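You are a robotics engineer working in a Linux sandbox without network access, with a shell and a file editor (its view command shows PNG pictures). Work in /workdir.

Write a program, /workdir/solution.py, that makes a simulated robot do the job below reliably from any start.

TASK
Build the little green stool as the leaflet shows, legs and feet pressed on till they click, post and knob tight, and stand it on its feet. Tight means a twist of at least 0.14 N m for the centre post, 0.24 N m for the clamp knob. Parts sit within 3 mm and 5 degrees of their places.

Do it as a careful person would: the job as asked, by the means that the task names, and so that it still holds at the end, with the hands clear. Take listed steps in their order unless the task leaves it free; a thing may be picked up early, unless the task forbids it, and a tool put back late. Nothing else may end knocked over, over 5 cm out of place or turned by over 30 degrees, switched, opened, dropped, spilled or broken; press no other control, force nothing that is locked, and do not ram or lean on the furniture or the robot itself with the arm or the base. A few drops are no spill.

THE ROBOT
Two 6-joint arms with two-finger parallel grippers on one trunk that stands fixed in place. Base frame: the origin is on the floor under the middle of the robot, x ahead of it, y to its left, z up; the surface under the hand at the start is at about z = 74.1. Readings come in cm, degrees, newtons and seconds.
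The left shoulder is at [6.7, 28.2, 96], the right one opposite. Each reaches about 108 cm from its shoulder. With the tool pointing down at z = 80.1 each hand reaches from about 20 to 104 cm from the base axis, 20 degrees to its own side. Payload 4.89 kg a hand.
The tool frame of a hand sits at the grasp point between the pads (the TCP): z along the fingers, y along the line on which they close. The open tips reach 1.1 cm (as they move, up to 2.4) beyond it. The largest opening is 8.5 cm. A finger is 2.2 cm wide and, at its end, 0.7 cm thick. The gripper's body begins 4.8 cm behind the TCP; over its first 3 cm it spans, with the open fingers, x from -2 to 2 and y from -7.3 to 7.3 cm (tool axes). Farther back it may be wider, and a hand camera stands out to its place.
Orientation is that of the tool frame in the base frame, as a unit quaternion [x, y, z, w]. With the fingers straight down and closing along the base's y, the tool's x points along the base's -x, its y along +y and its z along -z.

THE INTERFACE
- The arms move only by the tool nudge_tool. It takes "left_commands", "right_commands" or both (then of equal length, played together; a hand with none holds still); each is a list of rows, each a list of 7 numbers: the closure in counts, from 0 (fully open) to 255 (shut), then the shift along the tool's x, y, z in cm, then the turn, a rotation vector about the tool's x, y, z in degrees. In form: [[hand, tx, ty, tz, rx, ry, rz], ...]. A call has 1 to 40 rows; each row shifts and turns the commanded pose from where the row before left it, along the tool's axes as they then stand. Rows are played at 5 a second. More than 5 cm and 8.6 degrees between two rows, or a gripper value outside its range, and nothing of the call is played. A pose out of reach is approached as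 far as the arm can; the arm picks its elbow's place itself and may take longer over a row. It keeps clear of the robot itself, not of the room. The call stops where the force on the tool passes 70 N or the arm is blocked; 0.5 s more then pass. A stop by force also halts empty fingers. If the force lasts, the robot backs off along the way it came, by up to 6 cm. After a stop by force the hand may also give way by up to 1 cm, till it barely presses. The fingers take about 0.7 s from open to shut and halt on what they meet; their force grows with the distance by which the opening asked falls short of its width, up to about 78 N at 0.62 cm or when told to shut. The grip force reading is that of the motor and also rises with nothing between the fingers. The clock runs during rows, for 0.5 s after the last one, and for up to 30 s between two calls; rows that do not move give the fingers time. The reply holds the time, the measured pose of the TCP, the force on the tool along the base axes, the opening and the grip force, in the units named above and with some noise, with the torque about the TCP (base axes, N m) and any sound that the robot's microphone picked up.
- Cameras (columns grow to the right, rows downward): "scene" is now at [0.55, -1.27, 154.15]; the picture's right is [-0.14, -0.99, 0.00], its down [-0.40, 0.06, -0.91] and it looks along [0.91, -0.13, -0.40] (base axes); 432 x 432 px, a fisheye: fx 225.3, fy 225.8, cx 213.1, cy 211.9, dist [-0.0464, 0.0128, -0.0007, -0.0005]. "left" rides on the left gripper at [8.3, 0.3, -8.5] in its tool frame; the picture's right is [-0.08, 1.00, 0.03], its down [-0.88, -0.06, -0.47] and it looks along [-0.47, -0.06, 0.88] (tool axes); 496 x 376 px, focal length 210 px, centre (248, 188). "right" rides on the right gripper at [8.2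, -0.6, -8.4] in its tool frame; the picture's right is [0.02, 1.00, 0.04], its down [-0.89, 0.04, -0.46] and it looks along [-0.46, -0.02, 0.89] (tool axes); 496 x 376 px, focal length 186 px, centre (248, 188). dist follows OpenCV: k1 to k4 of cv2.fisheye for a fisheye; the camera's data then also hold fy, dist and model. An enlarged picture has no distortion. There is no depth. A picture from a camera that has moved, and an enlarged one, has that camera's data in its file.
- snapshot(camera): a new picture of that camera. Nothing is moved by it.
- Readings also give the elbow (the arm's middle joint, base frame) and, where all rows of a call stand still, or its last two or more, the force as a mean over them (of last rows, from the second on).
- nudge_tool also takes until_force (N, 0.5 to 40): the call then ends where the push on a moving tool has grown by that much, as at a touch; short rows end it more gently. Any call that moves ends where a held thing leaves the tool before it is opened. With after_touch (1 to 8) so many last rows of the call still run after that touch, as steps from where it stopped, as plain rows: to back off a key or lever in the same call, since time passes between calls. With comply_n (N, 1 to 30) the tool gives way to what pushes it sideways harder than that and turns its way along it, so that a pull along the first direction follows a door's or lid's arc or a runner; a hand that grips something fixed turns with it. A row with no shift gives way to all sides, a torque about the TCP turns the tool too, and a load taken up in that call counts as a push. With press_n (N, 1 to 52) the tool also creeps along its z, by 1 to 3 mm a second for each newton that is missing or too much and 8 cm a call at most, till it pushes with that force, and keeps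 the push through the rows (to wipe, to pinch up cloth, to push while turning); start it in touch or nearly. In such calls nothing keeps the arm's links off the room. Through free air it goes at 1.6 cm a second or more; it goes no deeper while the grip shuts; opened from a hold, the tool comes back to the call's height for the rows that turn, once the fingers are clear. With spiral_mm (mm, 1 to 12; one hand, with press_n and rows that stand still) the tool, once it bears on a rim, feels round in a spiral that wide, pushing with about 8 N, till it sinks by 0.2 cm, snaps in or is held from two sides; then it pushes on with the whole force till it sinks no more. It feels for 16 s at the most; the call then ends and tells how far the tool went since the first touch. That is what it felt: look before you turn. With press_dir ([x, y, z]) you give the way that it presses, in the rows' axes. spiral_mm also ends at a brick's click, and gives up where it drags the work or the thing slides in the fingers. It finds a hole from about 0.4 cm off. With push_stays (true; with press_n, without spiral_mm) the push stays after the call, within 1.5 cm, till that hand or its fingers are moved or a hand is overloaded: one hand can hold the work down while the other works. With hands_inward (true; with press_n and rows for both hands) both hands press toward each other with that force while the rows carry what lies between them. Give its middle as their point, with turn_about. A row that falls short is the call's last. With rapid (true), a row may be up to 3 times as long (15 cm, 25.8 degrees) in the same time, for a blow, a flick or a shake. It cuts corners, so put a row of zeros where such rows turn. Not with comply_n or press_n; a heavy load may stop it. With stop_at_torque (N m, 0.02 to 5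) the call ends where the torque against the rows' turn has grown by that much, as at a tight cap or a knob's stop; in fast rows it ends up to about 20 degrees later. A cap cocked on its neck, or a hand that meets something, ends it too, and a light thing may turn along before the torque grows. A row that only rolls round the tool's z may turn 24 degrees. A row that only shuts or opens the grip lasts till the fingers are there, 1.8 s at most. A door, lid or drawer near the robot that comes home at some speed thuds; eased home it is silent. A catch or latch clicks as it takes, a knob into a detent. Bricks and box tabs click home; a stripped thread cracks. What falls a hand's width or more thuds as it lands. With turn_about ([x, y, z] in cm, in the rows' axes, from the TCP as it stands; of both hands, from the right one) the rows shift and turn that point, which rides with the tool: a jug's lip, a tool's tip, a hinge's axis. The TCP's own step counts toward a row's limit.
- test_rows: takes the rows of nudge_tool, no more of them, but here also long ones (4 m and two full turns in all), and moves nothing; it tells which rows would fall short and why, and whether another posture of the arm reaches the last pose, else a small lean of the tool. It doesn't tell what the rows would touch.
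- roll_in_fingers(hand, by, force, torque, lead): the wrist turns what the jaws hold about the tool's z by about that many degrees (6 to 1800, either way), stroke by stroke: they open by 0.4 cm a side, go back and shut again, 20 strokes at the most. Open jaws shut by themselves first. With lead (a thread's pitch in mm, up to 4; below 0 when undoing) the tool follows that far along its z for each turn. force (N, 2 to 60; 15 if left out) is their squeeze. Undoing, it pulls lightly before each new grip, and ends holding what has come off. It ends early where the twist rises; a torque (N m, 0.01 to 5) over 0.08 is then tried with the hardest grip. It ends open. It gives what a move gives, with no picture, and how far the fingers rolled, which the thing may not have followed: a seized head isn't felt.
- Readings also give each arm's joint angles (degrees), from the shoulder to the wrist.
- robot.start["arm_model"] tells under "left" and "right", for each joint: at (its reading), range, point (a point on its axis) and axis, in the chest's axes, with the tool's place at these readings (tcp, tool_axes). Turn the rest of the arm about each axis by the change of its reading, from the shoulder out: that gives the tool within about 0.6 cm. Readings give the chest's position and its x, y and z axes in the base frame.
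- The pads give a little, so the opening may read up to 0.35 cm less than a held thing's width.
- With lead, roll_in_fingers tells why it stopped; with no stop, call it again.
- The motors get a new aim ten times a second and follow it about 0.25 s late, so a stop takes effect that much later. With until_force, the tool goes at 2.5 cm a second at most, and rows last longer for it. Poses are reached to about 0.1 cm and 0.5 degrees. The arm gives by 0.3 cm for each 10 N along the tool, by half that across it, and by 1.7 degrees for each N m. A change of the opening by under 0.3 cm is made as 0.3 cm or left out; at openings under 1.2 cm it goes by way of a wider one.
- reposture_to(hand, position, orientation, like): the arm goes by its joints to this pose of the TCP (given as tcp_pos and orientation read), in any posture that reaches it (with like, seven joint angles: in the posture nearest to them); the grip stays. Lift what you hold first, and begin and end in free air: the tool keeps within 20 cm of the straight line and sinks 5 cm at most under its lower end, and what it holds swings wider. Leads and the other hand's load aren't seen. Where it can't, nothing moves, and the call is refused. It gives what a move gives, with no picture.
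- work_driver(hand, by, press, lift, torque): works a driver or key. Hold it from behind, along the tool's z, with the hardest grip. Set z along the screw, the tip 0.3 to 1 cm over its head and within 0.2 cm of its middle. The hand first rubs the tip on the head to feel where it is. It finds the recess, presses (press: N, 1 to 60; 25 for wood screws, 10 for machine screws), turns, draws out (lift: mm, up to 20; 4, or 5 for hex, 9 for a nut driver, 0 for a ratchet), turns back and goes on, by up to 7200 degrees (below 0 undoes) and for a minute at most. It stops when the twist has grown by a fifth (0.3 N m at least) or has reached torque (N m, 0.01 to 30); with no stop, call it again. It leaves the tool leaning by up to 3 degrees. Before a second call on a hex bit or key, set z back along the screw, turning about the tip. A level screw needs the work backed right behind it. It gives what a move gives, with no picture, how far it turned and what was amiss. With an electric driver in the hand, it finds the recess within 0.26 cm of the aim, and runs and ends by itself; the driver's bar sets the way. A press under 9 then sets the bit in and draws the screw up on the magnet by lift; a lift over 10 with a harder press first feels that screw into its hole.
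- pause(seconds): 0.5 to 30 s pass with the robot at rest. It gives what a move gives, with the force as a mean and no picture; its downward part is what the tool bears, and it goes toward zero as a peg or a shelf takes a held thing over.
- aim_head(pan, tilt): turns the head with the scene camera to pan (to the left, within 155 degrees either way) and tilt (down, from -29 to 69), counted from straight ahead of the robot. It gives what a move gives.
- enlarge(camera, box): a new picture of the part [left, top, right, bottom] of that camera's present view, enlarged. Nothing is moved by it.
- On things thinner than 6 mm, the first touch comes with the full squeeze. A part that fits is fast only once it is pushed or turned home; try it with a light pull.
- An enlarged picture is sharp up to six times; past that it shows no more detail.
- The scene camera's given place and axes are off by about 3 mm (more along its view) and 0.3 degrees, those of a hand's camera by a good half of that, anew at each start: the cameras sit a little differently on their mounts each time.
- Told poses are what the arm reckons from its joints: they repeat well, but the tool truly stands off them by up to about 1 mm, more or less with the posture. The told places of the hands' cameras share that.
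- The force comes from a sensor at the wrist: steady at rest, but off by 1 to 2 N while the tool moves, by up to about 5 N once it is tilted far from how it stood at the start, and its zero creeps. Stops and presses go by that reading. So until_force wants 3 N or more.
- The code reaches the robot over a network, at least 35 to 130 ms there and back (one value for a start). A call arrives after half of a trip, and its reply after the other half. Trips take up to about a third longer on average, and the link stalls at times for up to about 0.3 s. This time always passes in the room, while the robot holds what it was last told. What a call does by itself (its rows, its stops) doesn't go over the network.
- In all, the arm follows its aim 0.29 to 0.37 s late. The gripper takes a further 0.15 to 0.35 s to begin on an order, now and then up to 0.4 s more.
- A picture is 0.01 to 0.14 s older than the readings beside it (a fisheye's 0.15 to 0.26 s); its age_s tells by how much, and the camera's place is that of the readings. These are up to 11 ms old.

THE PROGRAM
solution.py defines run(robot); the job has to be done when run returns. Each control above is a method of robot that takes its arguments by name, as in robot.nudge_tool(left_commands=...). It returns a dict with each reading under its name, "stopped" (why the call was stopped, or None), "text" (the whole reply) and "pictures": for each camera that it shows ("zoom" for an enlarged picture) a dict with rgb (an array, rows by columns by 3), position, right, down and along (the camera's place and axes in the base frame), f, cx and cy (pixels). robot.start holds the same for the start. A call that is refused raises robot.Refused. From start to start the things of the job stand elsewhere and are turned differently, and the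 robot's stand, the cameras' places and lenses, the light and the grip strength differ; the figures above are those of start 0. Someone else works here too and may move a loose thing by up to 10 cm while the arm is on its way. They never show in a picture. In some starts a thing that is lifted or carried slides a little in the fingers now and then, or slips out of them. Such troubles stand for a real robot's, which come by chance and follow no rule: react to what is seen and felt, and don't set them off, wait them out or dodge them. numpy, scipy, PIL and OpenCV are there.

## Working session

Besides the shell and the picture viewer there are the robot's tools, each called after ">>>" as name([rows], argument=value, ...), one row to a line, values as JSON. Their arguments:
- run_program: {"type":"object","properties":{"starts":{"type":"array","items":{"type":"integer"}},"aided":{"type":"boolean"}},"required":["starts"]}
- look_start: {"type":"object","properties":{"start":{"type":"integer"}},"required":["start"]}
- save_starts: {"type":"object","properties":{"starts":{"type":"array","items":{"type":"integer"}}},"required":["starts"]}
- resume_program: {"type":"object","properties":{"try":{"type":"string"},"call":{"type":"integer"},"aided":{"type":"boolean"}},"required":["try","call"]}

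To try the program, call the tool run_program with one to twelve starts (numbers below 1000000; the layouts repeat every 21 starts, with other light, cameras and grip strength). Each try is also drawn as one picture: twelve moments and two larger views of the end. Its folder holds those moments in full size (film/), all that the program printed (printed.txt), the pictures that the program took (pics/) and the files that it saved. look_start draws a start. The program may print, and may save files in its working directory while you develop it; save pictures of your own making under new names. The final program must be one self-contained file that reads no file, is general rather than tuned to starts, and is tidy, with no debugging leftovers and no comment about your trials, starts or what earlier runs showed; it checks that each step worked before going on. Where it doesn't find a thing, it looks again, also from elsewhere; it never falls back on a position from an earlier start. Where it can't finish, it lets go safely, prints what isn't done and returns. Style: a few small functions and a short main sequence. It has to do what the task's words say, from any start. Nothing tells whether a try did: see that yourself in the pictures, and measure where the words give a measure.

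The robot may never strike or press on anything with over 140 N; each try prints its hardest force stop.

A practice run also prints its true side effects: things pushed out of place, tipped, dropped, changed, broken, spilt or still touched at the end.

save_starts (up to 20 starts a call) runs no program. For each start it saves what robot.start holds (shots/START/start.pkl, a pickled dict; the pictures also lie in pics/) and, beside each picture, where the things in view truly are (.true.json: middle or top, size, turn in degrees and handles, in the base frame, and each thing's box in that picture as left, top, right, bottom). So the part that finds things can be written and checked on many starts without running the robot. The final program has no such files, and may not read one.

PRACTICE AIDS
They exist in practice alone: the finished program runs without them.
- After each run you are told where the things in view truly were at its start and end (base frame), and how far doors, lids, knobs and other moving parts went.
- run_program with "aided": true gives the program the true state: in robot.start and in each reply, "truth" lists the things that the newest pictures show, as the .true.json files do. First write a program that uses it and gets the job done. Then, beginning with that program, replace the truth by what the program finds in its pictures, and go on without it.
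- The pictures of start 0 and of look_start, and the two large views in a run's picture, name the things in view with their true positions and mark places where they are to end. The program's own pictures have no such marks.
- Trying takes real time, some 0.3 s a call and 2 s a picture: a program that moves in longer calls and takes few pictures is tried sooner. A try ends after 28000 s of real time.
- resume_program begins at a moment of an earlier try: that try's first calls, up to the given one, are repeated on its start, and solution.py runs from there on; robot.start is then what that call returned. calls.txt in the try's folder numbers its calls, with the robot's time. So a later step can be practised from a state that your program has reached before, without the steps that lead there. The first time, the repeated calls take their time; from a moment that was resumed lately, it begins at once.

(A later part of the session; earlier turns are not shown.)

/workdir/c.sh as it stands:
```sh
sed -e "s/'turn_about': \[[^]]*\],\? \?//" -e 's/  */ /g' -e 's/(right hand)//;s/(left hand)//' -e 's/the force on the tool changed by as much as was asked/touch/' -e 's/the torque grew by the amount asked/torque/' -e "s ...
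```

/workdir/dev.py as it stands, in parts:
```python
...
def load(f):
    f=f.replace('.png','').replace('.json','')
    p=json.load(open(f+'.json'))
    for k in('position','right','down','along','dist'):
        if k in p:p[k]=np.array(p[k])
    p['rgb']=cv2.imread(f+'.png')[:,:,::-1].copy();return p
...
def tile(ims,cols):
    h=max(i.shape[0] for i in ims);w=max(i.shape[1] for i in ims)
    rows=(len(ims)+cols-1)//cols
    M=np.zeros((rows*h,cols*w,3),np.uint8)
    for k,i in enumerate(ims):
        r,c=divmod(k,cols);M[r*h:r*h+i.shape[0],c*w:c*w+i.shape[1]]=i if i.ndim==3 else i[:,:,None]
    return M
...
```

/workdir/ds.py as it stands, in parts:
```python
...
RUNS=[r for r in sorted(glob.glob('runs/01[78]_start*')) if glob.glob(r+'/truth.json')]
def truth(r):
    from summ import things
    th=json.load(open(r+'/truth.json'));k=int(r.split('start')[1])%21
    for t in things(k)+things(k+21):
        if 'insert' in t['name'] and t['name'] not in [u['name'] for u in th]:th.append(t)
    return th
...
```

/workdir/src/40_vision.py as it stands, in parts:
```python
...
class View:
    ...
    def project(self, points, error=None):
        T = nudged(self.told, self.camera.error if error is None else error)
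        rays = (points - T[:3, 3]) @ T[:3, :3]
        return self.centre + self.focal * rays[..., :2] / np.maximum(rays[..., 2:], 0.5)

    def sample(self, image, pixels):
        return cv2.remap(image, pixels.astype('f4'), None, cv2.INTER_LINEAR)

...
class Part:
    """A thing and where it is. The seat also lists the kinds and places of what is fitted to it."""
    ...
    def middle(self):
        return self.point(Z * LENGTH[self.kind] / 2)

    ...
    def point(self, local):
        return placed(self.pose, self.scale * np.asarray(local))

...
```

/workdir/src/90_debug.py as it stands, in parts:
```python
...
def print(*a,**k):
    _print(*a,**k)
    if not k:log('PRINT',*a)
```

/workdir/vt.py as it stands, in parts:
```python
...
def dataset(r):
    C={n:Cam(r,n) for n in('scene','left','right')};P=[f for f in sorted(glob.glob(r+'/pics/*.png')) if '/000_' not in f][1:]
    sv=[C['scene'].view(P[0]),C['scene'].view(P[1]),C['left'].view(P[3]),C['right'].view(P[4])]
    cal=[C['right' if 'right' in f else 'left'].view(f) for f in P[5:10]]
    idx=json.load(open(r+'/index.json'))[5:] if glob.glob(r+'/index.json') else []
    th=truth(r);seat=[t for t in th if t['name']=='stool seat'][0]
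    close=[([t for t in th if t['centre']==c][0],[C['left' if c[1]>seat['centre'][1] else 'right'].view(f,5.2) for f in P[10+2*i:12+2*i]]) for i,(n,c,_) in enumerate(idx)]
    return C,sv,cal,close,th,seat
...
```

```bash
cd /workdir && awk '/== mount leg/,/== mount knob/' runs/019_start0/log.txt | sh c.sh 150 | sed -n '28,78p;150,200p'
```

```text
 #173 t321 L4 [80.24, -2.37, 91.32] F[-0.1, -0.3, -0.6] Mz0.0 op4.0/0 q7=67
== mount leg real 404
== pick leg real 404
GRASP left leg [76.51 34.34 76.85] [-0.02 -0.04 -1. ] w4.8 held [4.38 0. 1.01]
 #174 t326 L19 [71.48, 37.78, 93.02] F[-0.1, -0.3, -0.2] Mz0.01 op6.47/0 q7=-128
 #176 t328 L5 [76.72, 34.76, 84.32] F[0.0, -0.7, -0.4] Mz0.01 op6.47/0 q7=-125
SEEN leg [75.06 31.67 76.07] ax[-0.48 -0.87 0.04] q0.86 ERR[0.06 0.17 0.17] tilt88/87 q2 0.89
GRASP left leg [76.49 34.25 76.97] [-0.02 -0.03 -1. ] w4.8 held [4.38 0. 1.01]
 #178 t330 L2 [76.59, 34.43, 84.49] F[0.3, 0.0, 0.2] Mz0.01 op4.81/0 q7=-124
 #179 t331 L3 [76.51, 34.42, 80.64] F[0.4, -0.1, 0.6] Mz0.01 op4.81/0 q7=-124
 #180 t332 L2 [76.52, 34.43, 80.66] F[0.2, -0.6, 0.8] Mz0.01 op4.81/0 q7=-124
 #181 t335 {until_force: 5} L10 [76.59, 34.29, 76.95] F[-0.1, -0.2, 0.5] Mz0.01 op4.81/0 q7=-124
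 #182 t337 L1 [76.59, 34.29, 76.96] F[0.1, -0.4, 0.8] Mz0.02 op3.04/78 q7=-124
 #183 t339 L5 [76.54, 34.27, 80.93] F[0.0, -0.4, -1.3] Mz-0.01 op3.04/78 q7=-124
LOAD leg [75.11 31.63 79.98] ax[-0.49 -0.87 0.04] q0.79 ERR[0.11 0.13 0.08] tilt88/87 held [4.34 0.05 1.06] [-1. -0. 0.]
== hand_over real 424
 #186 t342 L14 [76.02, 3.09, 95.69] F[1.2, -2.4, -1.6] Mz-0.09 op3.04/78 q7=-80
 #187 t345 R11 [76.01, -9.59, 106.79] F[1.3, -1.1, -2.2] Mz0.07 op4.81/0 q7=2
LOAD leg [76.02 0.26 97.04] ax[-0. -0.71 0.71] q0.65 ERR[ 0.02 0.16 -0.06] tilt45/45 held [4.35 0.05 1.09] [-1. -0. -0.]
 #191 t347 R3 [75.89, -7.1, 104.51] F[1.0, -1.3, -1.8] Mz0.05 op4.81/0 q7=5
 #192 t350 {until_force: 8} R12 [76.08, -3.32, 100.51] F[1.4, -0.7, -2.4] Mz0.08 op4.81/0 q7=10
 #193 t352 R1 [76.08, -3.33, 100.51] F[1.3, -1.4, -2.3] Mz0.07 op2.35/78 q7=10
 #194 t353 L1 [75.98, 3.1, 95.73] F[1.1, -2.9, -0.4] Mz-0.09 op4.64/0 q7=-80
 #195 t355 L5 [75.97, 7.34, 99.98] F[0.7, -3.1, -1.1] Mz-0.04 op4.64/0 q7=-85
LOAD leg [76. 0.13 97.09] ax[ 0. -0.71 0.71] q0.51 ERR[ 0.1 0.03 -0.01] tilt45/45 held [ 0.14 0.03 12.14] [-0.01 -0. -1. ]
== line_up real 448
 #198 t359 L14 [47.92, 32.83, 119.94] F[0.4, -0.7, 0.0] Mz0.01 op4.64/0 q7=-6
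 #199 t363 R19 [75.78, -18.96, 91.43] F[-1.0, -0.1, -0.3] Mz0.0 op2.35/78 q7=83
LOAD leg [ 75.76 -18.88 86.58] ax[ 0. -0. 1.] q0.61 ERR[ 0.06 0.02 -0.02] tilt0/0 held [ 0.19 0.01 12.15] [-0.01 -0. -1. ]
SEAT seat [72.31 -8.98 75.99] ax[0. 0. 1.] q0.72 ERR[-0.09 0.02 0.09] tilt0/0 yaw-0.3
 #204 t365 R2 [75.88, -18.99, 90.63] F[-1.1, -0.2, -0.1] Mz0.0 op2.35/78 q7=83
 #205 t366 R2 [75.88, -18.99, 90.64] F[-0.9, 0.1, -0.5] Mz-0.01 op2.35/77 q7=83
HOME [ 75.92 -18.95 86.75]
 #206 t370 {until_force: 5} R17 [75.9, -18.99, 86.75] F[-1.2, 0.0, 1.4] Mz0.0 op2.35/78 q7=83 stopped in row 17 : touch
 #207 t373 {press_n: 30} R8 [75.9, -19.01, 86.63] F[-7.0, -2.2, 28.1] Mz-0.01 op2.35/78 q7=83 heard: snap
 #208 t374 R4 [75.93, -19.01, 86.63] F[-0.9, -0.5, 4.2] Mz0.04 op2.35/77 q7=83
 #209 t376 R1 [75.93, -19.01, 86.63] F[-1.0, 0.3, 0.2] Mz0.0 op4.0/0 q7=83
 #210 t377 R4 [75.93, -19.02, 86.63] F[-0.8, 0.0, -0.1] Mz0.0 op4.0/0 q7=83
 #211 t379 R4 [75.92, -19.0, 91.39] F[-0.8, 0.2, -0.5] Mz-0.01 op4.0/0 q7=83
== mount leg real 483
== pick leg real 483
GRASP left leg [90.45 30.94 76.77] [-0.01 0. -1. ] w4.8 held [-4.38 0. 1.01]
 #212 t383 R15 [47.99, -32.87, 120.01] F[-0.7, 0.0, -0.4] Mz-0.04 op4.0/0 q7=-6
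 #213 t386 L14 [90.65, 36.94, 90.77] F[0.2, 0.1, -0.4] Mz0.02 op6.55/0 q7=-6
 #215 t388 L5 [90.5, 30.96, 84.28] F[-0.2, 0.0, 1.0] Mz0.02 op6.55/0 q7=-2
SEEN leg [87.39 30.92 75.77] ax[-1. 0.01 -0.01] q0.91 ERR[-0.11 0.12 0.17] tilt90/90 q2 0.94
GRASP left leg [90.3 30.89 76.8 ] [ 0.01 -0. -1. ] w4.8 held [-4.38 0. 1.01]
 #217 t390 L2 [90.31, 30.83, 84.33] F[-0.2, 0.3, 0.1] Mz0.02 op4.84/0 q7=-2
 #218 t392 L3 [90.31, 30.95, 80.45] F[-0.3, 0.0, 0.7] Mz0.02 op4.84/0 q7=-2
 #219 t393 L2 [90.31, 30.95, 80.46] F[0.0, -0.2, 0.9] Mz0.02 op4.84/0 q7=-2
 #220 t396 {until_force: 5} L10 [90.28, 30.83, 76.8] F[0.2, -0.1, 0.8] Mz0.02 op4.84/0 q7=-2
 #292 t512 R17 [73.81, -50.41, 93.17] F[-0.8, 0.0, -0.3] Mz-0.04 op6.47/0 q7=-43
 #294 t514 R5 [76.07, -55.3, 85.46] F[-1.0, 0.2, 0.5] Mz-0.04 op6.47/0 q7=-46
SEEN brace [ 76.19 -54.29 75.91] ax[-0.02 -0.09 1. ] q0.84 ERR[-0.01 0.01 0.11] tilt6/5 yaw0.1 q2 0.89
GRASP right brace [ 76.15 -54.47 77.79] [ 0.02 0.09 -1. ] w5.7 held [0. 0. 2.47]
 #296 t515 R2 [75.94, -55.19, 85.34] F[-0.6, -0.3, 0.0] Mz-0.03 op5.68/0 q7=-46
 #297 t517 R3 [76.05, -54.73, 81.46] F[-0.9, -0.1, 0.2] Mz-0.04 op5.68/0 q7=-45
 #298 t518 R2 [76.05, -54.73, 81.47] F[-0.9, -0.2, 0.4] Mz-0.04 op5.68/0 q7=-45
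 #299 t520 {until_force: 5} R10 [76.24, -54.56, 77.75] F[-0.8, 0.1, 0.1] Mz-0.02 op5.68/0 q7=-45
 #300 t523 R1 [76.23, -54.54, 77.76] F[-0.9, 0.0, 0.2] Mz-0.03 op3.83/74 q7=-45
 #301 t524 R5 [76.23, -54.54, 81.73] F[-1.1, 0.4, -1.2] Mz-0.04 op3.83/73 q7=-45
LOAD brace [ 76.27 -54.37 80.02] ax[-0.03 -0.09 1. ] q0.65 ERR[-0.03 0.03 0.22] tilt6/6 yaw0.1 held [-0.01 0.01 2.3 ] [ 0.01 0.01 -1. ]
== line_up real 662
 #304 t528 R16 [72.62, -9.1, 93.03] F[-0.9, 0.0, -0.1] Mz0.0 op3.83/73 q7=-59
LOAD brace [72.71 -9.14 91.36] ax[ 0.01 -0.01 1. ] q0.63 ERR[ 0.11 -0.04 0.36] tilt1/0 yaw-0.5 held [-0.01 -0.11 2.25] [ 0.02 -0.01 -1. ]
SEAT seat [72.33 -9.33 75.97] ax[0. 0. 1.] q0.62 ERR[-0.27 0.07 0.07] tilt0/0 yaw-0.2
 #309 t530 R2 [72.25, -9.31, 91.99] F[-0.6, -0.2, -0.3] Mz-0.01 op3.83/73 q7=-59
 #310 t531 R2 [72.26, -9.32, 91.99] F[-1.1, -0.1, -0.1] Mz0.0 op3.83/73 q7=-59
HOME [72.22 -9.27 85.09]
 #311 t538 {until_force: 5} R29 [72.29, -9.17, 85.45] F[-0.8, 0.4, 0.1] Mz-0.01 op3.83/72 q7=-59 stopped in row 29 : touch
 #312 t539 R4 [72.29, -9.17, 85.43] F[-0.8, 0.1, 0.2] Mz0.0 op3.83/73 q7=-59
 #313 t541 R1 [72.28, -9.16, 85.43] F[-0.8, 0.0, 0.2] Mz-0.02 op5.45/0 q7=-59
 #314 t543 R10 [72.36, -9.32, 87.87] F[-0.6, 0.0, 0.2] Mz0.01 op5.45/0 q7=-5
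 #315 t546 {until_force: 15} R9 [72.38, -9.3, 85.86] F[-2.7, -0.2, 10.9] Mz0.02 op5.48/3 q7=-4
 #316 t547 R4 [72.34, -9.32, 85.89] F[-0.8, -0.4, 3.1] Mz-0.01 op5.45/1 q7=-4
 #317 t549 R4 [72.34, -9.32, 85.9] F[-0.7, 0.2, 1.0] Mz0.0 op5.45/0 q7=-4
 #318 t550 R4 [72.33, -9.34, 90.91] F[-1.0, 0.1, -0.2] Mz0.0 op5.45/0 q7=-4
== mount knob real 711
```

```bash
cd /workdir && sed -n '1,75p' runs/019_start5/log.txt | sh c.sh 150 | tail -32; ls runs/019_start5/*.jpg | head; for s in 0 1 14; do grep -B1 -m2 'until_force' runs/019_start$s/log.txt | sh c.sh 150 | head -2; grep -m2 SURVEY runs/019_start$s/log.txt; done
```

```text
 foot [ 70.05 -20.48 75.93] ax[ 0.06 -0.03 1. ] q0.94 ERR[0.05 0.12 0.33] tilt4/0 
 foot [ 73.08 -33.22 75.88] ax[0.08 0.03 1. ] q0.91 ERR[-0.02 0.18 0.28] tilt5/0 
 foot [ 71.48 -40.24 75.88] ax[0.07 0. 1. ] q0.86 ERR[-0.02 0.16 0.28] tilt4/0 
 foot [73.04 18.02 76.05] ax[0.08 0.09 0.99] q0.91 ERR[0.04 0.12 0.45] tilt7/0
 #29 t48 R14 [47.93, -33.07, 119.85] F[0.0, 0.4, 0.4] Mz0.02 op8.53/0 q7=-6
 #30 t51 L11 [75.42, 8.19, 82.2] F[-0.7, -0.1, -0.7] Mz0.0 op3.04/0 q7=-14
 #31 t55 {until_force: 5} L19 [75.47, 8.23, 79.8] F[-0.3, 0.3, 0.1] Mz0.01 op3.04/0 q7=-14 stopped in row 15 : touch
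 #32 t56 L3 [75.39, 8.11, 83.72] F[-0.3, -0.6, -1.1] Mz-0.04 op3.04/0 q7=-14
 #33 t60 L14 [47.84, 33.0, 119.94] F[-0.3, -0.1, -0.9] Mz-0.02 op3.04/0 q7=-6
 #36 t63 L14 [82.07, 25.36, 108.02] F[-0.8, 0.8, -0.4] Mz-0.02 op8.53/0 q7=-79 R14 [82.0, -22.66, 107.96] F[-0.7, 0.0, 0.8] Mz0.03 op8.53/0 q7=-77
SURVEY table 73.98 scale 0.987 
 seat [83.23 1.39 75.79] ax[0. 0. 1.] q0.74 ERR[0.03 0.09 0.29] tilt0/0 yaw0.7 
 brace [ 85.83 -33.47 75.91] ax[0.02 0.03 1. ] q0.83 ERR[0.03 0.13 0.31] tilt2/2 yaw-0.3 
 leg [68.12 27.27 76.41] ax[-0.33 0.95 0. ] q0.95 ERR[0.22 0.07 0.41] tilt90/90 
 leg [93.58 44.47 75.79] ax[-0.72 0.69 0.01] q0.92 ERR[-0.02 -0.13 0.49] tilt90/90 
 leg [76.83 51.78 75.75] ax[-1. -0.08 -0.01] q0.95 ERR[ 0.13 -0.12 0.45] tilt90/90 
 leg [102.6 32.84 75.76] ax[-0.4 0.92 -0. ] q0.93 ERR[-0.1 -0.06 0.46] tilt90/90 
 post [72.96 30.86 76.19] ax[ 0.08 1. -0.02] q0.76 ERR[ 0.23 -0.1 0.37] tilt91/90 
 knob [ 70.93 -27.83 75.71] ax[ 0.05 -0.03 1. ] q0.90 ERR[-0.07 0.17 0.21] tilt4/0 
 foot [ 70.05 -20.48 75.94] ax[ 0.06 -0.03 1. ] q0.93 ERR[0.05 0.12 0.34] tilt4/0 
 foot [ 73.06 -33.22 75.91] ax[0.07 0.02 1. ] q0.92 ERR[-0.04 0.18 0.31] tilt4/0 
 foot [ 71.49 -40.24 75.87] ax[0.05 0. 1. ] q0.87 ERR[-0.01 0.16 0.27] tilt3/0 
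 foot [73.06 18. 76.04] ax[0.07 0.1 0.99] q0.89 ERR[0.06 0.1 0.44] tilt7/0
== pick seat real 89
GRASP left seat [75.49 8.14 78.65] [ 0. 0. -1.] w5.8 held [-7.26 -7.26 4.67]
 #39 t72 R13 [48.05, -32.99, 120.12] F[0.4, 0.7, 0.4] Mz0.01 op8.53/0 q7=-6
 #40 t75 L11 [75.02, 14.2, 92.64] F[-0.3, 0.5, 0.4] Mz0.0 op6.51/0 q7=15
 #42 t76 L5 [75.5, 8.07, 86.15] F[-0.7, 0.3, 0.0] Mz-0.02 op6.51/0 q7=20
SEEN seat [83.24 1.32 75.75] ax[0. 0. 1.] q0.84 ERR[0.04 0.02 0.25] tilt0/0 yaw0.4 q2 0.90
GRASP left seat [75.53 8.11 78.61] [ 0. 0. -1.] w5.8 held [-7.26 -7.26 4.67]
 #44 t78 L2 [75.49, 8.09, 86.16] F[-0.6, 0.2, -0.4] Mz-0.02 op5.84/0 q7=19
 #45 t79 L3 [75.53, 8.18, 82.28] F[-0.3, 0.5, 0.2] Mz0.01 op5.84/0 q7=20
runs/019_start5/v0028_survey.jpg
runs/019_start5/v0038_survey.jpg
runs/019_start5/v0043_seen.jpg
runs/019_start5/v0058_seen.jpg
runs/019_start5/v0068_load.jpg
runs/019_start5/v0073_load.jpg
runs/019_start5/v0080_load.jpg
runs/019_start5/v0091_survey.jpg
runs/019_start5/v0097_survey.jpg
runs/019_start5/v0105_survey.jpg
 #31 t53 R13 [68.49, -18.59, 82.55] F[-0.3, -0.2, 0.0] Mz0.01 op2.96/0 q7=9
 #32 t57 {until_force: 5} R19 [68.49, -18.39, 78.95] F[-0.2, 0.0, 0.6] Mz-0.02 op2.96/0 q7=9
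SURVEY table 74.17 scale 1.015 
SURVEY table 74.17 scale 1.015 
 #30 t53 R12 [77.97, -16.44, 82.64] F[0.2, 0.3, 0.3] Mz0.01 op3.01/0 q7=9
 #31 t57 {until_force: 5} R20 [77.96, -16.4, 80.17] F[-0.3, 0.1, 1.7] Mz0.01 op3.01/0 q7=9 stopped in row 16 : touch
SURVEY table 74.12 scale 1.006 
SURVEY table 74.28 scale 1.003 
 #30 t54 L16 [78.1, 6.12, 83.1] F[-0.2, -0.2, 0.1] Mz0.0 op2.95/0 q7=-13
 #31 t58 {until_force: 5} L20 [77.99, 6.1, 80.31] F[-0.3, -0.2, 0.9] Mz0.0 op2.95/0 q7=-13 stopped in row 18 : touch
SURVEY table 74.73 scale 0.971 
SURVEY table 74.55 scale 0.973 
```

View /workdir/runs/019_start5/v0058_seen.jpg

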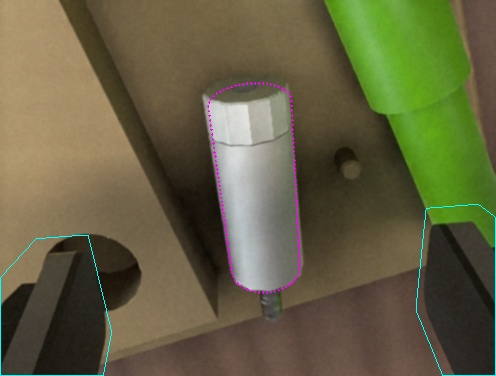

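```bash
cd /workdir && cat ds.py t6.py; ls -la /tmp/W.pkl
```

```text
import glob,json,numpy as np,cv2
from dev import load,project,tile
RUNS=[r for r in sorted(glob.glob('runs/01[78]_start*')) if glob.glob(r+'/truth.json')]
def truth(r):
    from summ import things
    th=json.load(open(r+'/truth.json'));k=int(r.split('start')[1])%21
    for t in things(k)+things(k+21):
        if 'insert' in t['name'] and t['name'] not in [u['name'] for u in th]:th.append(t)
    return th
def survey(r):return [load(f'{r}/pics/{n}.png') for n in('004_zoom','005_zoom','008_left','009_right')]
def tablez(th):
    s=[t for t in th if t['name']=='stool seat'][0];return s['centre'][2]-1.825*s['size'][0]/23
from vt import *
import pickle
def truemid(p):return p.middle+(p.axis*.95*p.scale if p.kind=='post' else 0)
def world(r,verbose=True):
    C,sv,cal,close,th,t=dataset(r);z=tablez(th);t0=time.time()
    s=Survey(sv,74,1).guesses('seat')[0][1];s=fit(s,sv,[2,2,1,0,0,5],1.5,True);s=fit(s,sv+cal,[2,2,1,0,0,5],1,True);dz=s.pose[2,3]-z
    s.pose[2,3]=z;s=fit(s,sv+cal,ON_TABLE,.6,True);out=f"{r[-2:]} seat {s.pose[:2,3]-t['centre'][:2]} dz{dz:.2f} s{s.scale-(t['size'][0]+t['size'][1])/41:.3f}"
    known=[s];S=Survey(sv,z,s.scale);S.hide([s]);known+=S.surroundings(s.middle);le,ta,tray,bl=known[1:]
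    out+=f" lq{le.quality:.2f} {np.round(placed(inverse(ta.pose),le.middle)[:2])} {np.round((le.middle-s.middle)[:2])}"
    for u in th:
        if 'insert' in u['name']:p=bl.point([-4.3,0,0]) if 'leg' in u['name'] else tray.middle;out+=f" {u['name'][6]}{np.linalg.norm(p[:2]-u['centre'][:2]):.1f}"
    for k,n in(('brace',1),('leg',4),('post',1),('knob',1),('foot',4)):
        f=S.find(k,n,known);known+=f[:n]
        if k=='leaflet' and f:
            for v in sv:v.hide(f[0].bodies())
        tr=[np.array(u['centre']) for u in th if NAMES.get(u['name'])==k]
        e=max([min([min(np.linalg.norm(truemid(q)-c) for q in(p,)) for p in f[:n]]+[99]) for c in tr]+[0])
        out+=f" |{k[:3]} "+(f"e{e:.1f} " if tr else '')+(f"{f[n-1].score:.2f}" if len(f)>=n else 'MISS')+(f"/{f[n].score:.2f}" if len(f)>n else '')
    if verbose:print(out,'%.0fs'%(time.time()-t0))
    return C,sv,cal,close,th,known
if __name__=='__main__':
  ims=[];W={}
  for r in RUNS:
    C,sv,cal,close,th,known=world(r);W[r]=([(p.kind,p.pose,p.scale) for p in known],{n:c.error for n,c in C.items()})
    if r[-2:] in sys.argv[1:]:ims+=[draw(v,known,False) for v in dataset(r)[1]]
  pickle.dump(W,open('/tmp/W.pkl','wb'))
  if ims:cv2.imwrite('/tmp/m.png',tile(ims,4))
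-rw-r--r-- 1 agent agent 63745 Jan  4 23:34 /tmp/W.pkl
```

```bash
cd /workdir && cat vt.py | head -70; cat t12.py
```

```text
import glob,json,sys,time
exec(''.join(open(f).read() for f in sorted(glob.glob('src/[1-8]*.py'))))
from ds import RUNS,truth,tablez,load,tile
np.set_printoptions(precision=2,suppress=True,linewidth=220)
NAMES={'stool leg':'leg','centre post':'post','clamp knob':'knob','rubber foot':'foot','cross brace':'brace','stool seat':'seat'}
class Cam:
    def __init__(s,r,name):
        s.name=name;s.arm=name!='scene';s.error=np.zeros(6);s.doubt=np.array([.3,.3,.5,.3,.3,.3])*(.55 if s.arm else 1)
        if s.arm:
            import re
            l=[x for x in open(r+'/log.txt') if x.startswith('  #7 ')][0];p=eval(re.search(name[0].upper()+r'\d+ (\[.*?\])',l)[1]);sd=1 if name=='left' else -1
            s.mount=inverse(pose(p,frame([0,sd*np.sin(.42),-np.cos(.42)],sd*Y)))@camera_pose(load(r+'/pics/'+('008_left' if sd>0 else '009_right')))
    def view(s,f,w=8.5):
        v=View(load(f),s)
        if s.arm:v.hide([placed(v.told@inverse(s.mount),b) for b in fingers(w)])
        return v
def dataset(r):
    C={n:Cam(r,n) for n in('scene','left','right')};P=[f for f in sorted(glob.glob(r+'/pics/*.png')) if '/000_' not in f][1:]
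    sv=[C['scene'].view(P[0]),C['scene'].view(P[1]),C['left'].view(P[3]),C['right'].view(P[4])]
    cal=[C['right' if 'right' in f else 'left'].view(f) for f in P[5:10]]
    idx=json.load(open(r+'/index.json'))[5:] if glob.glob(r+'/index.json') else []
    th=truth(r);seat=[t for t in th if t['name']=='stool seat'][0]
    close=[([t for t in th if t['centre']==c][0],[C['left' if c[1]>seat['centre'][1] else 'right'].view(f,5.2) for f in P[10+2*i:12+2*i]]) for i,(n,c,_) in enumerate(idx)]
    return C,sv,cal,close,th,seat
def draw(v,parts,mask=True):
    im=np.clip(v.rgb[:,:,::-1]*1.3,0,255).astype('u1').copy()
    if mask:cv2.drawContours(im,cv2.findContours((v.clear<.5).astype('u1'),cv2.RETR_LIST,1)[0],-1,(255,255,0),1)
    for p in parts:
        for u in v.project(v.outline(p.bodies(),v.clear)[0]):cv2.circle(im,tuple(np.int32(u*8+4)),4,(255,0,255),-1,shift=3)
    return im
from vt import *
import pickle
W=pickle.load(open('/tmp/W.pkl','rb'))
class Rb:start={}
g=Rig(Rb)
def put(a,T):g.state[a.name+'_tcp_pos']=T[:3,3];g.state[a.name+'_orientation']=Rotation.from_matrix(T[:3,:3]).as_quat()
ims=[]
for r in RUNS:
    t0=time.time();known=[Part(*p) for p in W[r][0]];seat=known[0]
    for a in g.arms:put(a,a.rest)
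    _,arm,T,_=choose_grasp(g.arms,[seat],known,[]);put(arm,T);arm.held=gripped(seat,T);T2=choose_spot(arm,g.arms,known[1:]);put(arm,arm.rest)
    s2=arm.held.carried(T2);known[0]=s2
    dR=[np.linalg.norm(s2.point([*s,0])[:2]-g.right.base[:2]) for s in SOCKETS];dL=np.linalg.norm(s2.middle[:2]-g.left.base[:2])
    out=f"{r[-2:]} {arm.name[0]} {seat.middle[:2].round()}>{s2.middle[:2].round()} yaw{heading(s2.pose[:3,0])%180:.0f} R{max(dR):.0f} L{dL:.0f}"
    im=np.zeros((*GRID.shape[:2],3));im[...,0]=footprint(known[2].bodies())*90;im[...,2]=footprint([b for p in known[1:] if p.kind!='table' for b in p.solids()])*120+footprint([b for p in known[5:] for b in p.solids()])*120;im[...,1]=footprint(s2.solids())*170+footprint(seat.solids())*70
    ims.append(im.astype('u1').transpose(1,0,2)[::-1,::-1][20:].copy())
    for k in STEPS:
        places=[s2.pose@pose(np.array(a)*s2.scale) for a in STEPS[k]]
        for _ in STEPS[k]:
            try:
                p,arm,T,w=choose_grasp(g.arms,[p for p in known if p.kind==k],known,places);known.remove(p);h=gripped(p,T);c=Obstacles(known).arm_cost(arm,[moved(T,.9*Z),backed(T,4),backed(T,7.5)],w)
                mode='' if can_fit(arm,h,places) else 'h' if second_grasps(h) else 'SET'
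                if k!='foot':out+=f" {k[0]}:{arm.name[0].upper()}{mode}"+(f"<{angle(T[:3,2],-Z):.0f}" if angle(T[:3,2],-Z)>8 else '')+(f"!{c:.1f}" if c>1.5 else '')+(f"w{w:.1f}" if w>6 else '')
            except Failed:out+=f" {k[0]}:NONE"
    print(out,'%.0fs'%(time.time()-t0))
cv2.imwrite('/tmp/m.png',tile(ims,4))
```

```bash
cd /workdir && cat > t13.py <<'E'
from vt import *
import pickle
W=pickle.load(open('/tmp/W.pkl','rb'))
acc={}
for r in RUNS:
    C,sv,cal,close,th,t=dataset(r)
    for n,c in C.items():c.error=W[r][1][n]
    known=[Part(*p) for p in W[r][0]];tray,bl=known[3:5]
    for name,p,xs,ys,hs in(('block',bl,(-21,12),(-14,14),(0.75,2.0)),('tray',tray,(-16.5,16.5),(-14,14),(0.6,1.6))):
        g=np.stack(np.meshgrid(np.arange(*xs,.0625),np.arange(*ys,.0625)),-1)
        for h in hs:
            P=p.point(np.dstack([g,np.full(g.shape[:2],h)]))
            for v in sv[2:]+[v for _,vs in close for v in vs]:
                px=v.project(P);im=v.sample(v.rgb,px);ok=v.sample(v.clear,px)>.99
                if ok.mean()<.2:continue
                im=im/np.median(im[ok],axis=0);im[~ok]=np.nan;acc.setdefault((name,h),[]).append(im.astype('f2'))
ims=[]
for k,l in acc.items():
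    im=np.nan_to_num(np.nanmedian(np.array(l,'f4'),0));im=np.clip(im[...,::-1]*140,0,255).astype('u1').copy()
    x0=-21 if k[0]=='block' else -16.5
    for x in range(-20,17,5):cv2.putText(im,str(x),(int((x-x0)*16)-6,12),0,.4,(0,0,255));cv2.line(im,(int((x-x0)*16),14),(int((x-x0)*16),22),(0,0,255))
    for y in range(-10,11,5):cv2.putText(im,str(y),(8,int((y+14)*16)+4),0,.4,(0,0,255));cv2.line(im,(0,int((y+14)*16)),(7,int((y+14)*16)),(0,0,255))
    ims.append(im)
cv2.imwrite('/tmp/m.png',tile(ims,2))
E
python t13.py 2>&1 | tail -3
```

```text
(no output)
```

View /tmp/m.png

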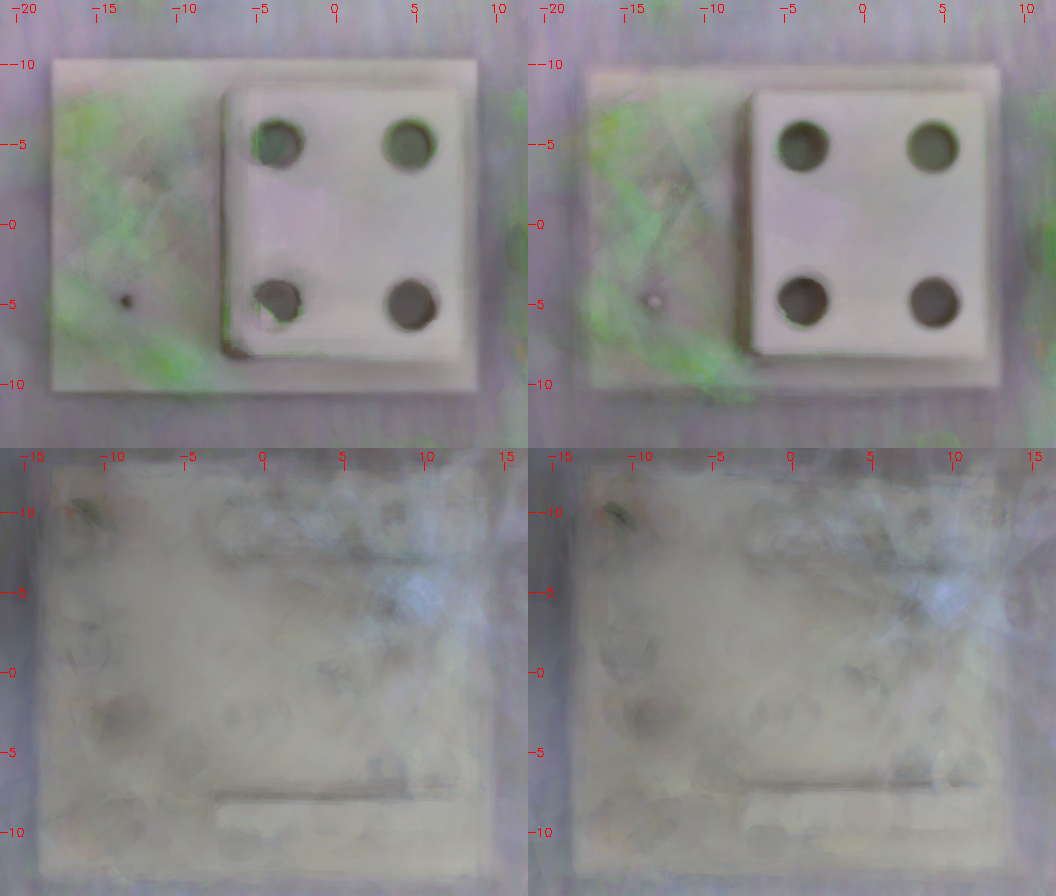

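```bash
cd /workdir && python - <<'E'
from vt import *
import pickle
W=pickle.load(open('/tmp/W.pkl','rb'))
for r in RUNS[:20]:
    th=truth(r);s=[t for t in th if t['name']=='stool seat'][0];l=[t for t in th if t['name']=='stool leg' and t['tilt']>89]
    k=[Part(*p) for p in W[r][0]]
    print(r[-2:],s['size'],s['centre'],[(x['centre'][2]) for x in l][:2],'scale %.3f'%k[0].scale,'block y %.0f'%k[4].middle[1])
E
ls shots; cat shots/5/pics/*scene.true.json 2>/dev/null | python -c "
import json,sys
d=json.load(sys.stdin);d=d['things'] if isinstance(d,dict) else d
for t in d:print(t['name'],t.get('centre'),t.get('top'),t['size'])"
```

```text
26 [22.6, 17.7, 3.6] [83.2, 1.4, 75.5] [76.0, 75.3] scale 0.989 block y 29
27 [23.1, 18.1, 3.7] [83.6, -10.6, 76.5] [76.9, 76.2] scale 1.009 block y 20
28 [22.3, 17.4, 3.5] [89.9, -11.7, 75.8] [75.9, 75.5] scale 0.972 block y 20
29 [22.2, 17.4, 3.5] [85.9, 3.4, 75.2] [74.9, 74.9] scale 0.969 block y 28
30 [23.0, 18.0, 3.6] [81.9, -23.1, 76.2] [76.7, 76.7] scale 1.003 block y 8
31 [22.3, 17.5, 3.5] [79.6, -22.9, 76.6] [76.3, 76.3] scale 0.968 block y 7
32 [23.8, 18.7, 3.8] [81.4, -0.5, 76.3] [76.8, 76.0] scale 1.043 block y 30
33 [22.2, 17.4, 3.5] [87.6, -3.9, 75.5] [75.9, 75.9] scale 0.964 block y 26
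34 [23.3, 18.3, 3.7] [87.5, -1.7, 75.1] [74.8, 74.8] scale 1.024 block y 27
35 [22.3, 17.5, 3.5] [87.5, 9.3, 76.2] [75.9, 75.9] scale 0.975 block y 41
36 [22.8, 17.8, 3.6] [85.7, -16.5, 75.5] [76.0, 75.3] scale 0.993 block y 14
37 [22.5, 17.6, 3.6] [83.5, -4.9, 75.1] [75.6, 75.6] scale 0.987 block y 22
38 [23.3, 18.3, 3.7] [81.4, -22.6, 76.6] [77.1, 76.9] scale 1.017 block y 5
39 [23.6, 18.5, 3.7] [88.4, -10.0, 76.6] [76.3, 77.1] scale 1.025 block y 20
40 [23.7, 18.5, 3.7] [87.8, -5.3, 75.9] [76.4, 75.6] scale 1.032 block y 26
41 [23.2, 18.2, 3.7] [84.0, 0.8, 75.6] [75.3, 75.3] scale 1.011 block y 27
42 [23.2, 18.1, 3.7] [76.5, -11.6, 75.9] [75.6, 75.6] scale 1.011 block y 18
43 [23.0, 18.0, 3.6] [82.2, -6.9, 76.0] [76.5, 76.5] scale 1.002 block y 22
45 [23.0, 18.0, 3.6] [87.1, -12.3, 75.5] [75.2, 76.0] scale 1.002 block y 17
46 [23.0, 18.0, 3.6] [87.9, -1.7, 74.9] [75.3, 74.6] scale 0.998 block y 27
0
1
10
11
12
13
14
15
16
17
18
19
2
20
21
22
23
24
25
26
27
28
29
3
30
31
32
33
34
35
36
37
38
4
42
5
6
63
7
8
9
stool seat [83.2, 1.4, 75.5] None [22.6, 17.7, 3.6]
cross brace [85.8, -33.6, 75.6] None [20.6, 15.7, 1.1]
centre post [72.8, 31.9, 75.8] None [2.5, 2.5, 8.7]
stool leg [67.9, 27.2, 76.0] None [3.0, 3.0, 14.1]
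stool leg [76.7, 51.9, 75.3] None [3.0, 3.0, 14.1]
stool leg [102.7, 32.9, 75.3] None [3.0, 3.0, 14.1]
stool leg [93.6, 44.6, 75.3] None [3.0, 3.0, 14.1]
clamp knob [71.0, -28.0, 75.5] None [3.4, 3.4, 1.8]
rubber foot [70.0, -20.6, 75.6] None [3.3, 3.3, 2.2]
rubber foot [71.5, -40.4, 75.6] None [3.3, 3.3, 2.2]
rubber foot [73.0, 17.9, 75.6] None [3.3, 3.3, 2.2]
rubber foot [73.1, -33.4, 75.6] None [3.3, 3.3, 2.2]
stool leg insert [78.9, 28.0, 75.3] None [20.7, 26.3, 3.0]
stool brace insert [80.2, -30.1, 74.5] None [26.2, 28.0, 1.4]
```

```bash
cd /workdir && grep -h '^LOAD' runs/019_start*/log.txt | sh c.sh 150 | awk '{print}' | sed -e 's/LOAD \([a-z]*\) \[[^]]*\] ax\[[^]]*\]/\1/' | sort | head -50
```

```text
brace q0.55 ERR[ 0.08 -0. 0.23] tilt1/1 yaw-0.3 held [ 0. -0.06 2.32] [ 0.01 -0. -1. ]
brace q0.63 ERR[ 0.11 -0.04 0.36] tilt1/0 yaw-0.5 held [-0.01 -0.11 2.25] [ 0.02 -0.01 -1. ]
brace q0.65 ERR[-0.03 0.03 0.22] tilt6/6 yaw0.1 held [-0.01 0.01 2.3 ] [ 0.01 0.01 -1. ]
brace q0.69 ERR[ 0. -0.02 0.13] tilt6/6 yaw0.1 held [-0.02 0.02 2.38] [ 0. 0. -1.]
knob q0.89 ERR[-0.04 0.02 0.05] tilt2/0 held [-0.09 0.03 2.88] [-0. -0. -1.]
knob q0.90 ERR[-0.17 -0.07 0.09] tilt1/0 held [0.12 0.01 2.63] [ 0. -0. -1.]
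knob q0.91 ERR[ 0.11 -0.02 0.05] tilt1/1 held [ 0.06 -0. 2.64] [ 0.03 0. -1. ]
knob q0.92 ERR[ 0.02 -0.09 0.07] tilt0/2 held [-0.07 0.04 2.87] [ 0. -0. -1.]
leg q0.40 ERR[ 0. -0. -0.31] tilt2/1 held [ 0.39 0.05 12.29] [-0.06 -0. -1. ]
leg q0.42 ERR[ 0.12 0.08 -0.22] tilt2/1 held [ 0.56 0.02 12.2 ] [-0.05 -0. -1. ]
leg q0.47 ERR[-0.06 0.09 -0.18] tilt1/1 held [ 0.28 0.02 12.25] [-0.04 -0. -1. ]
leg q0.51 ERR[ 0.1 0.03 -0.01] tilt45/45 held [ 0.14 0.03 12.14] [-0.01 -0. -1. ]
leg q0.51 ERR[0.14 0.12 0.04] tilt0/1 held [ 0.5 0.03 12.16] [-0.03 -0. -1. ]
leg q0.59 ERR[ 0.02 -0.05 -0.01] tilt46/46 held [ 0.15 0.06 12.21] [-0.02 -0. -1. ]
leg q0.59 ERR[-0.01 0.07 -0.08] tilt1/1 held [-0.11 0.06 12.17] [ 0.01 -0. -1. ]
leg q0.60 ERR[ 0.09 0.15 -0.09] tilt44/44 held [4.4 0.04 1.78] [-1. -0. -0.02]
leg q0.61 ERR[ 0.06 0.02 -0.02] tilt0/0 held [ 0.19 0.01 12.15] [-0.01 -0. -1. ]
leg q0.61 ERR[-0.06 0.01 -0.06] tilt0/1 held [-0.07 0.03 12.22] [-0.01 0. -1. ]
leg q0.63 ERR[-0.03 0.04 0.15] tilt46/46 held [-4.41 0.02 1.13] [ 1. 0. -0.01]
leg q0.63 ERR[0.06 0.02 0.02] tilt44/44 held [ 0.17 0.04 12.08] [-0.01 -0. -1. ]
leg q0.64 ERR[ 0.07 0.07 -0.04] tilt45/45 held [ 4.31 -0.02 1.19] [-1. 0. -0.]
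leg q0.65 ERR[ 0.02 0.16 -0.06] tilt45/45 held [4.35 0.05 1.09] [-1. -0. -0.]
leg q0.66 ERR[ 0.09 0.14 -0.2 ] tilt44/44 held [ 0.04 0.05 12.29] [-0.01 -0. -1. ]
leg q0.66 ERR[0.02 0.1 0. ] tilt44/44 held [ 4.3 -0.08 1.44] [-1. 0. -0.03]
leg q0.67 ERR[0.02 0.07 0.02] tilt44/44 held [ 4.25 -0.02 1.7 ] [-1. 0. -0.01]
leg q0.67 ERR[0.03 0.12 0.02] tilt44/44 held [ 4.31 -0.03 1.23] [-1. 0. -0.01]
leg q0.70 ERR[-0.07 0.16 0.11] tilt1/1 held [ 0.26 0.05 11.97] [-0.01 -0. -1. ]
leg q0.75 ERR[ 0.01 -0.1 0.23] tilt90/90 held [ 4.33 -0.01 1.08] [-1. 0. -0.01]
leg q0.75 ERR[ 0.08 0.09 -0.09] tilt45/45 held [ 0.14 0.04 12.22] [-0.02 -0. -1. ]
leg q0.75 ERR[ 0.11 0.1 -0.15] tilt44/44 held [ 0.12 0.05 12.19] [-0.02 -0. -1. ]
leg q0.76 ERR[ 0.11 0.11 -0.12] tilt44/44 held [ 0.02 0.05 12.24] [-0.01 -0. -1. ]
leg q0.77 ERR[-0.09 0.02 0.06] tilt1/0 held [ 0.03 -0. 12.13] [ 0. 0. -1.]
leg q0.79 ERR[0.11 0.13 0.08] tilt88/87 held [4.34 0.05 1.06] [-1. -0. 0.]
leg q0.80 ERR[0.11 0.12 0.11] tilt90/90 held [ 4.31 -0.07 1.29] [-1. 0. -0.02]
leg q0.85 ERR[ 0.12 -0.07 0.12] tilt92/90 held [ 4.41 -0.03 0.93] [-1. 0. 0.01]
leg q0.88 ERR[-0.06 -0.19 0.19] tilt90/90 held [4.46 0.02 1.56] [-1. -0. -0.02]
leg q0.90 ERR[-0.03 0.18 0.12] tilt91/90 held [ 4.35 -0.03 1.39] [-1. 0. 0.01]
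leg q0.92 ERR[-0.02 0.1 0.22] tilt89/90 held [-4.44 0.01 1.15] [ 1. 0. -0.03]
post q0.19 ERR[ 0.02 0.38 -0.4 ] tilt44/43 held [2.23 0.01 1.05] [-1. -0. 0.02]
post q0.25 ERR[ 0.07 0.26 -0.39] tilt42/43 held [2.32 0.01 1.65] [-1. -0. -0.05]
post q0.43 ERR[ 0.04 0.08 -0.09] tilt44/42 held [ 1.19 -0.02 1.42] [-1. -0. -0.01]
post q0.45 ERR[0.1 0. 0.04] tilt46/44 held [0.1 0. 6.28] [-0.03 0. -1. ]
post q0.48 ERR[-0.02 0.07 -0.05] tilt43/43 held [0.16 0.02 6.38] [-0.01 -0. -1. ]
post q0.51 ERR[-0.05 0.11 -0.07] tilt44/43 held [0.03 0.01 6.65] [ 0.01 -0. -1. ]
post q0.51 ERR[0.07 0.06 0.05] tilt39/39 held [0.02 0.02 6.65] [ 0.01 -0. -1. ]
post q0.53 ERR[0.08 0.06 0. ] tilt39/39 held [2.96 0.06 2.69] [-0.99 -0. -0.12]
post q0.59 ERR[ 0.18 -0.05 -0.09] tilt0/1 held [ 0.17 -0.02 6.54] [ 0.01 0. -1. ]
post q0.59 ERR[-0.03 -0.02 -0.15] tilt0/2 held [ 0.15 -0.01 6.38] [-0.02 0. -1. ]
post q0.63 ERR[ 0.02 -0.01 -0.11] tilt1/0 held [ 0.24 -0.03 6.38] [-0.03 0. -1. ]
post q0.63 ERR[ 0.1 0. -0.09] tilt0/1 held [0.2 0.01 6.38] [-0.01 -0. -1. ]
```

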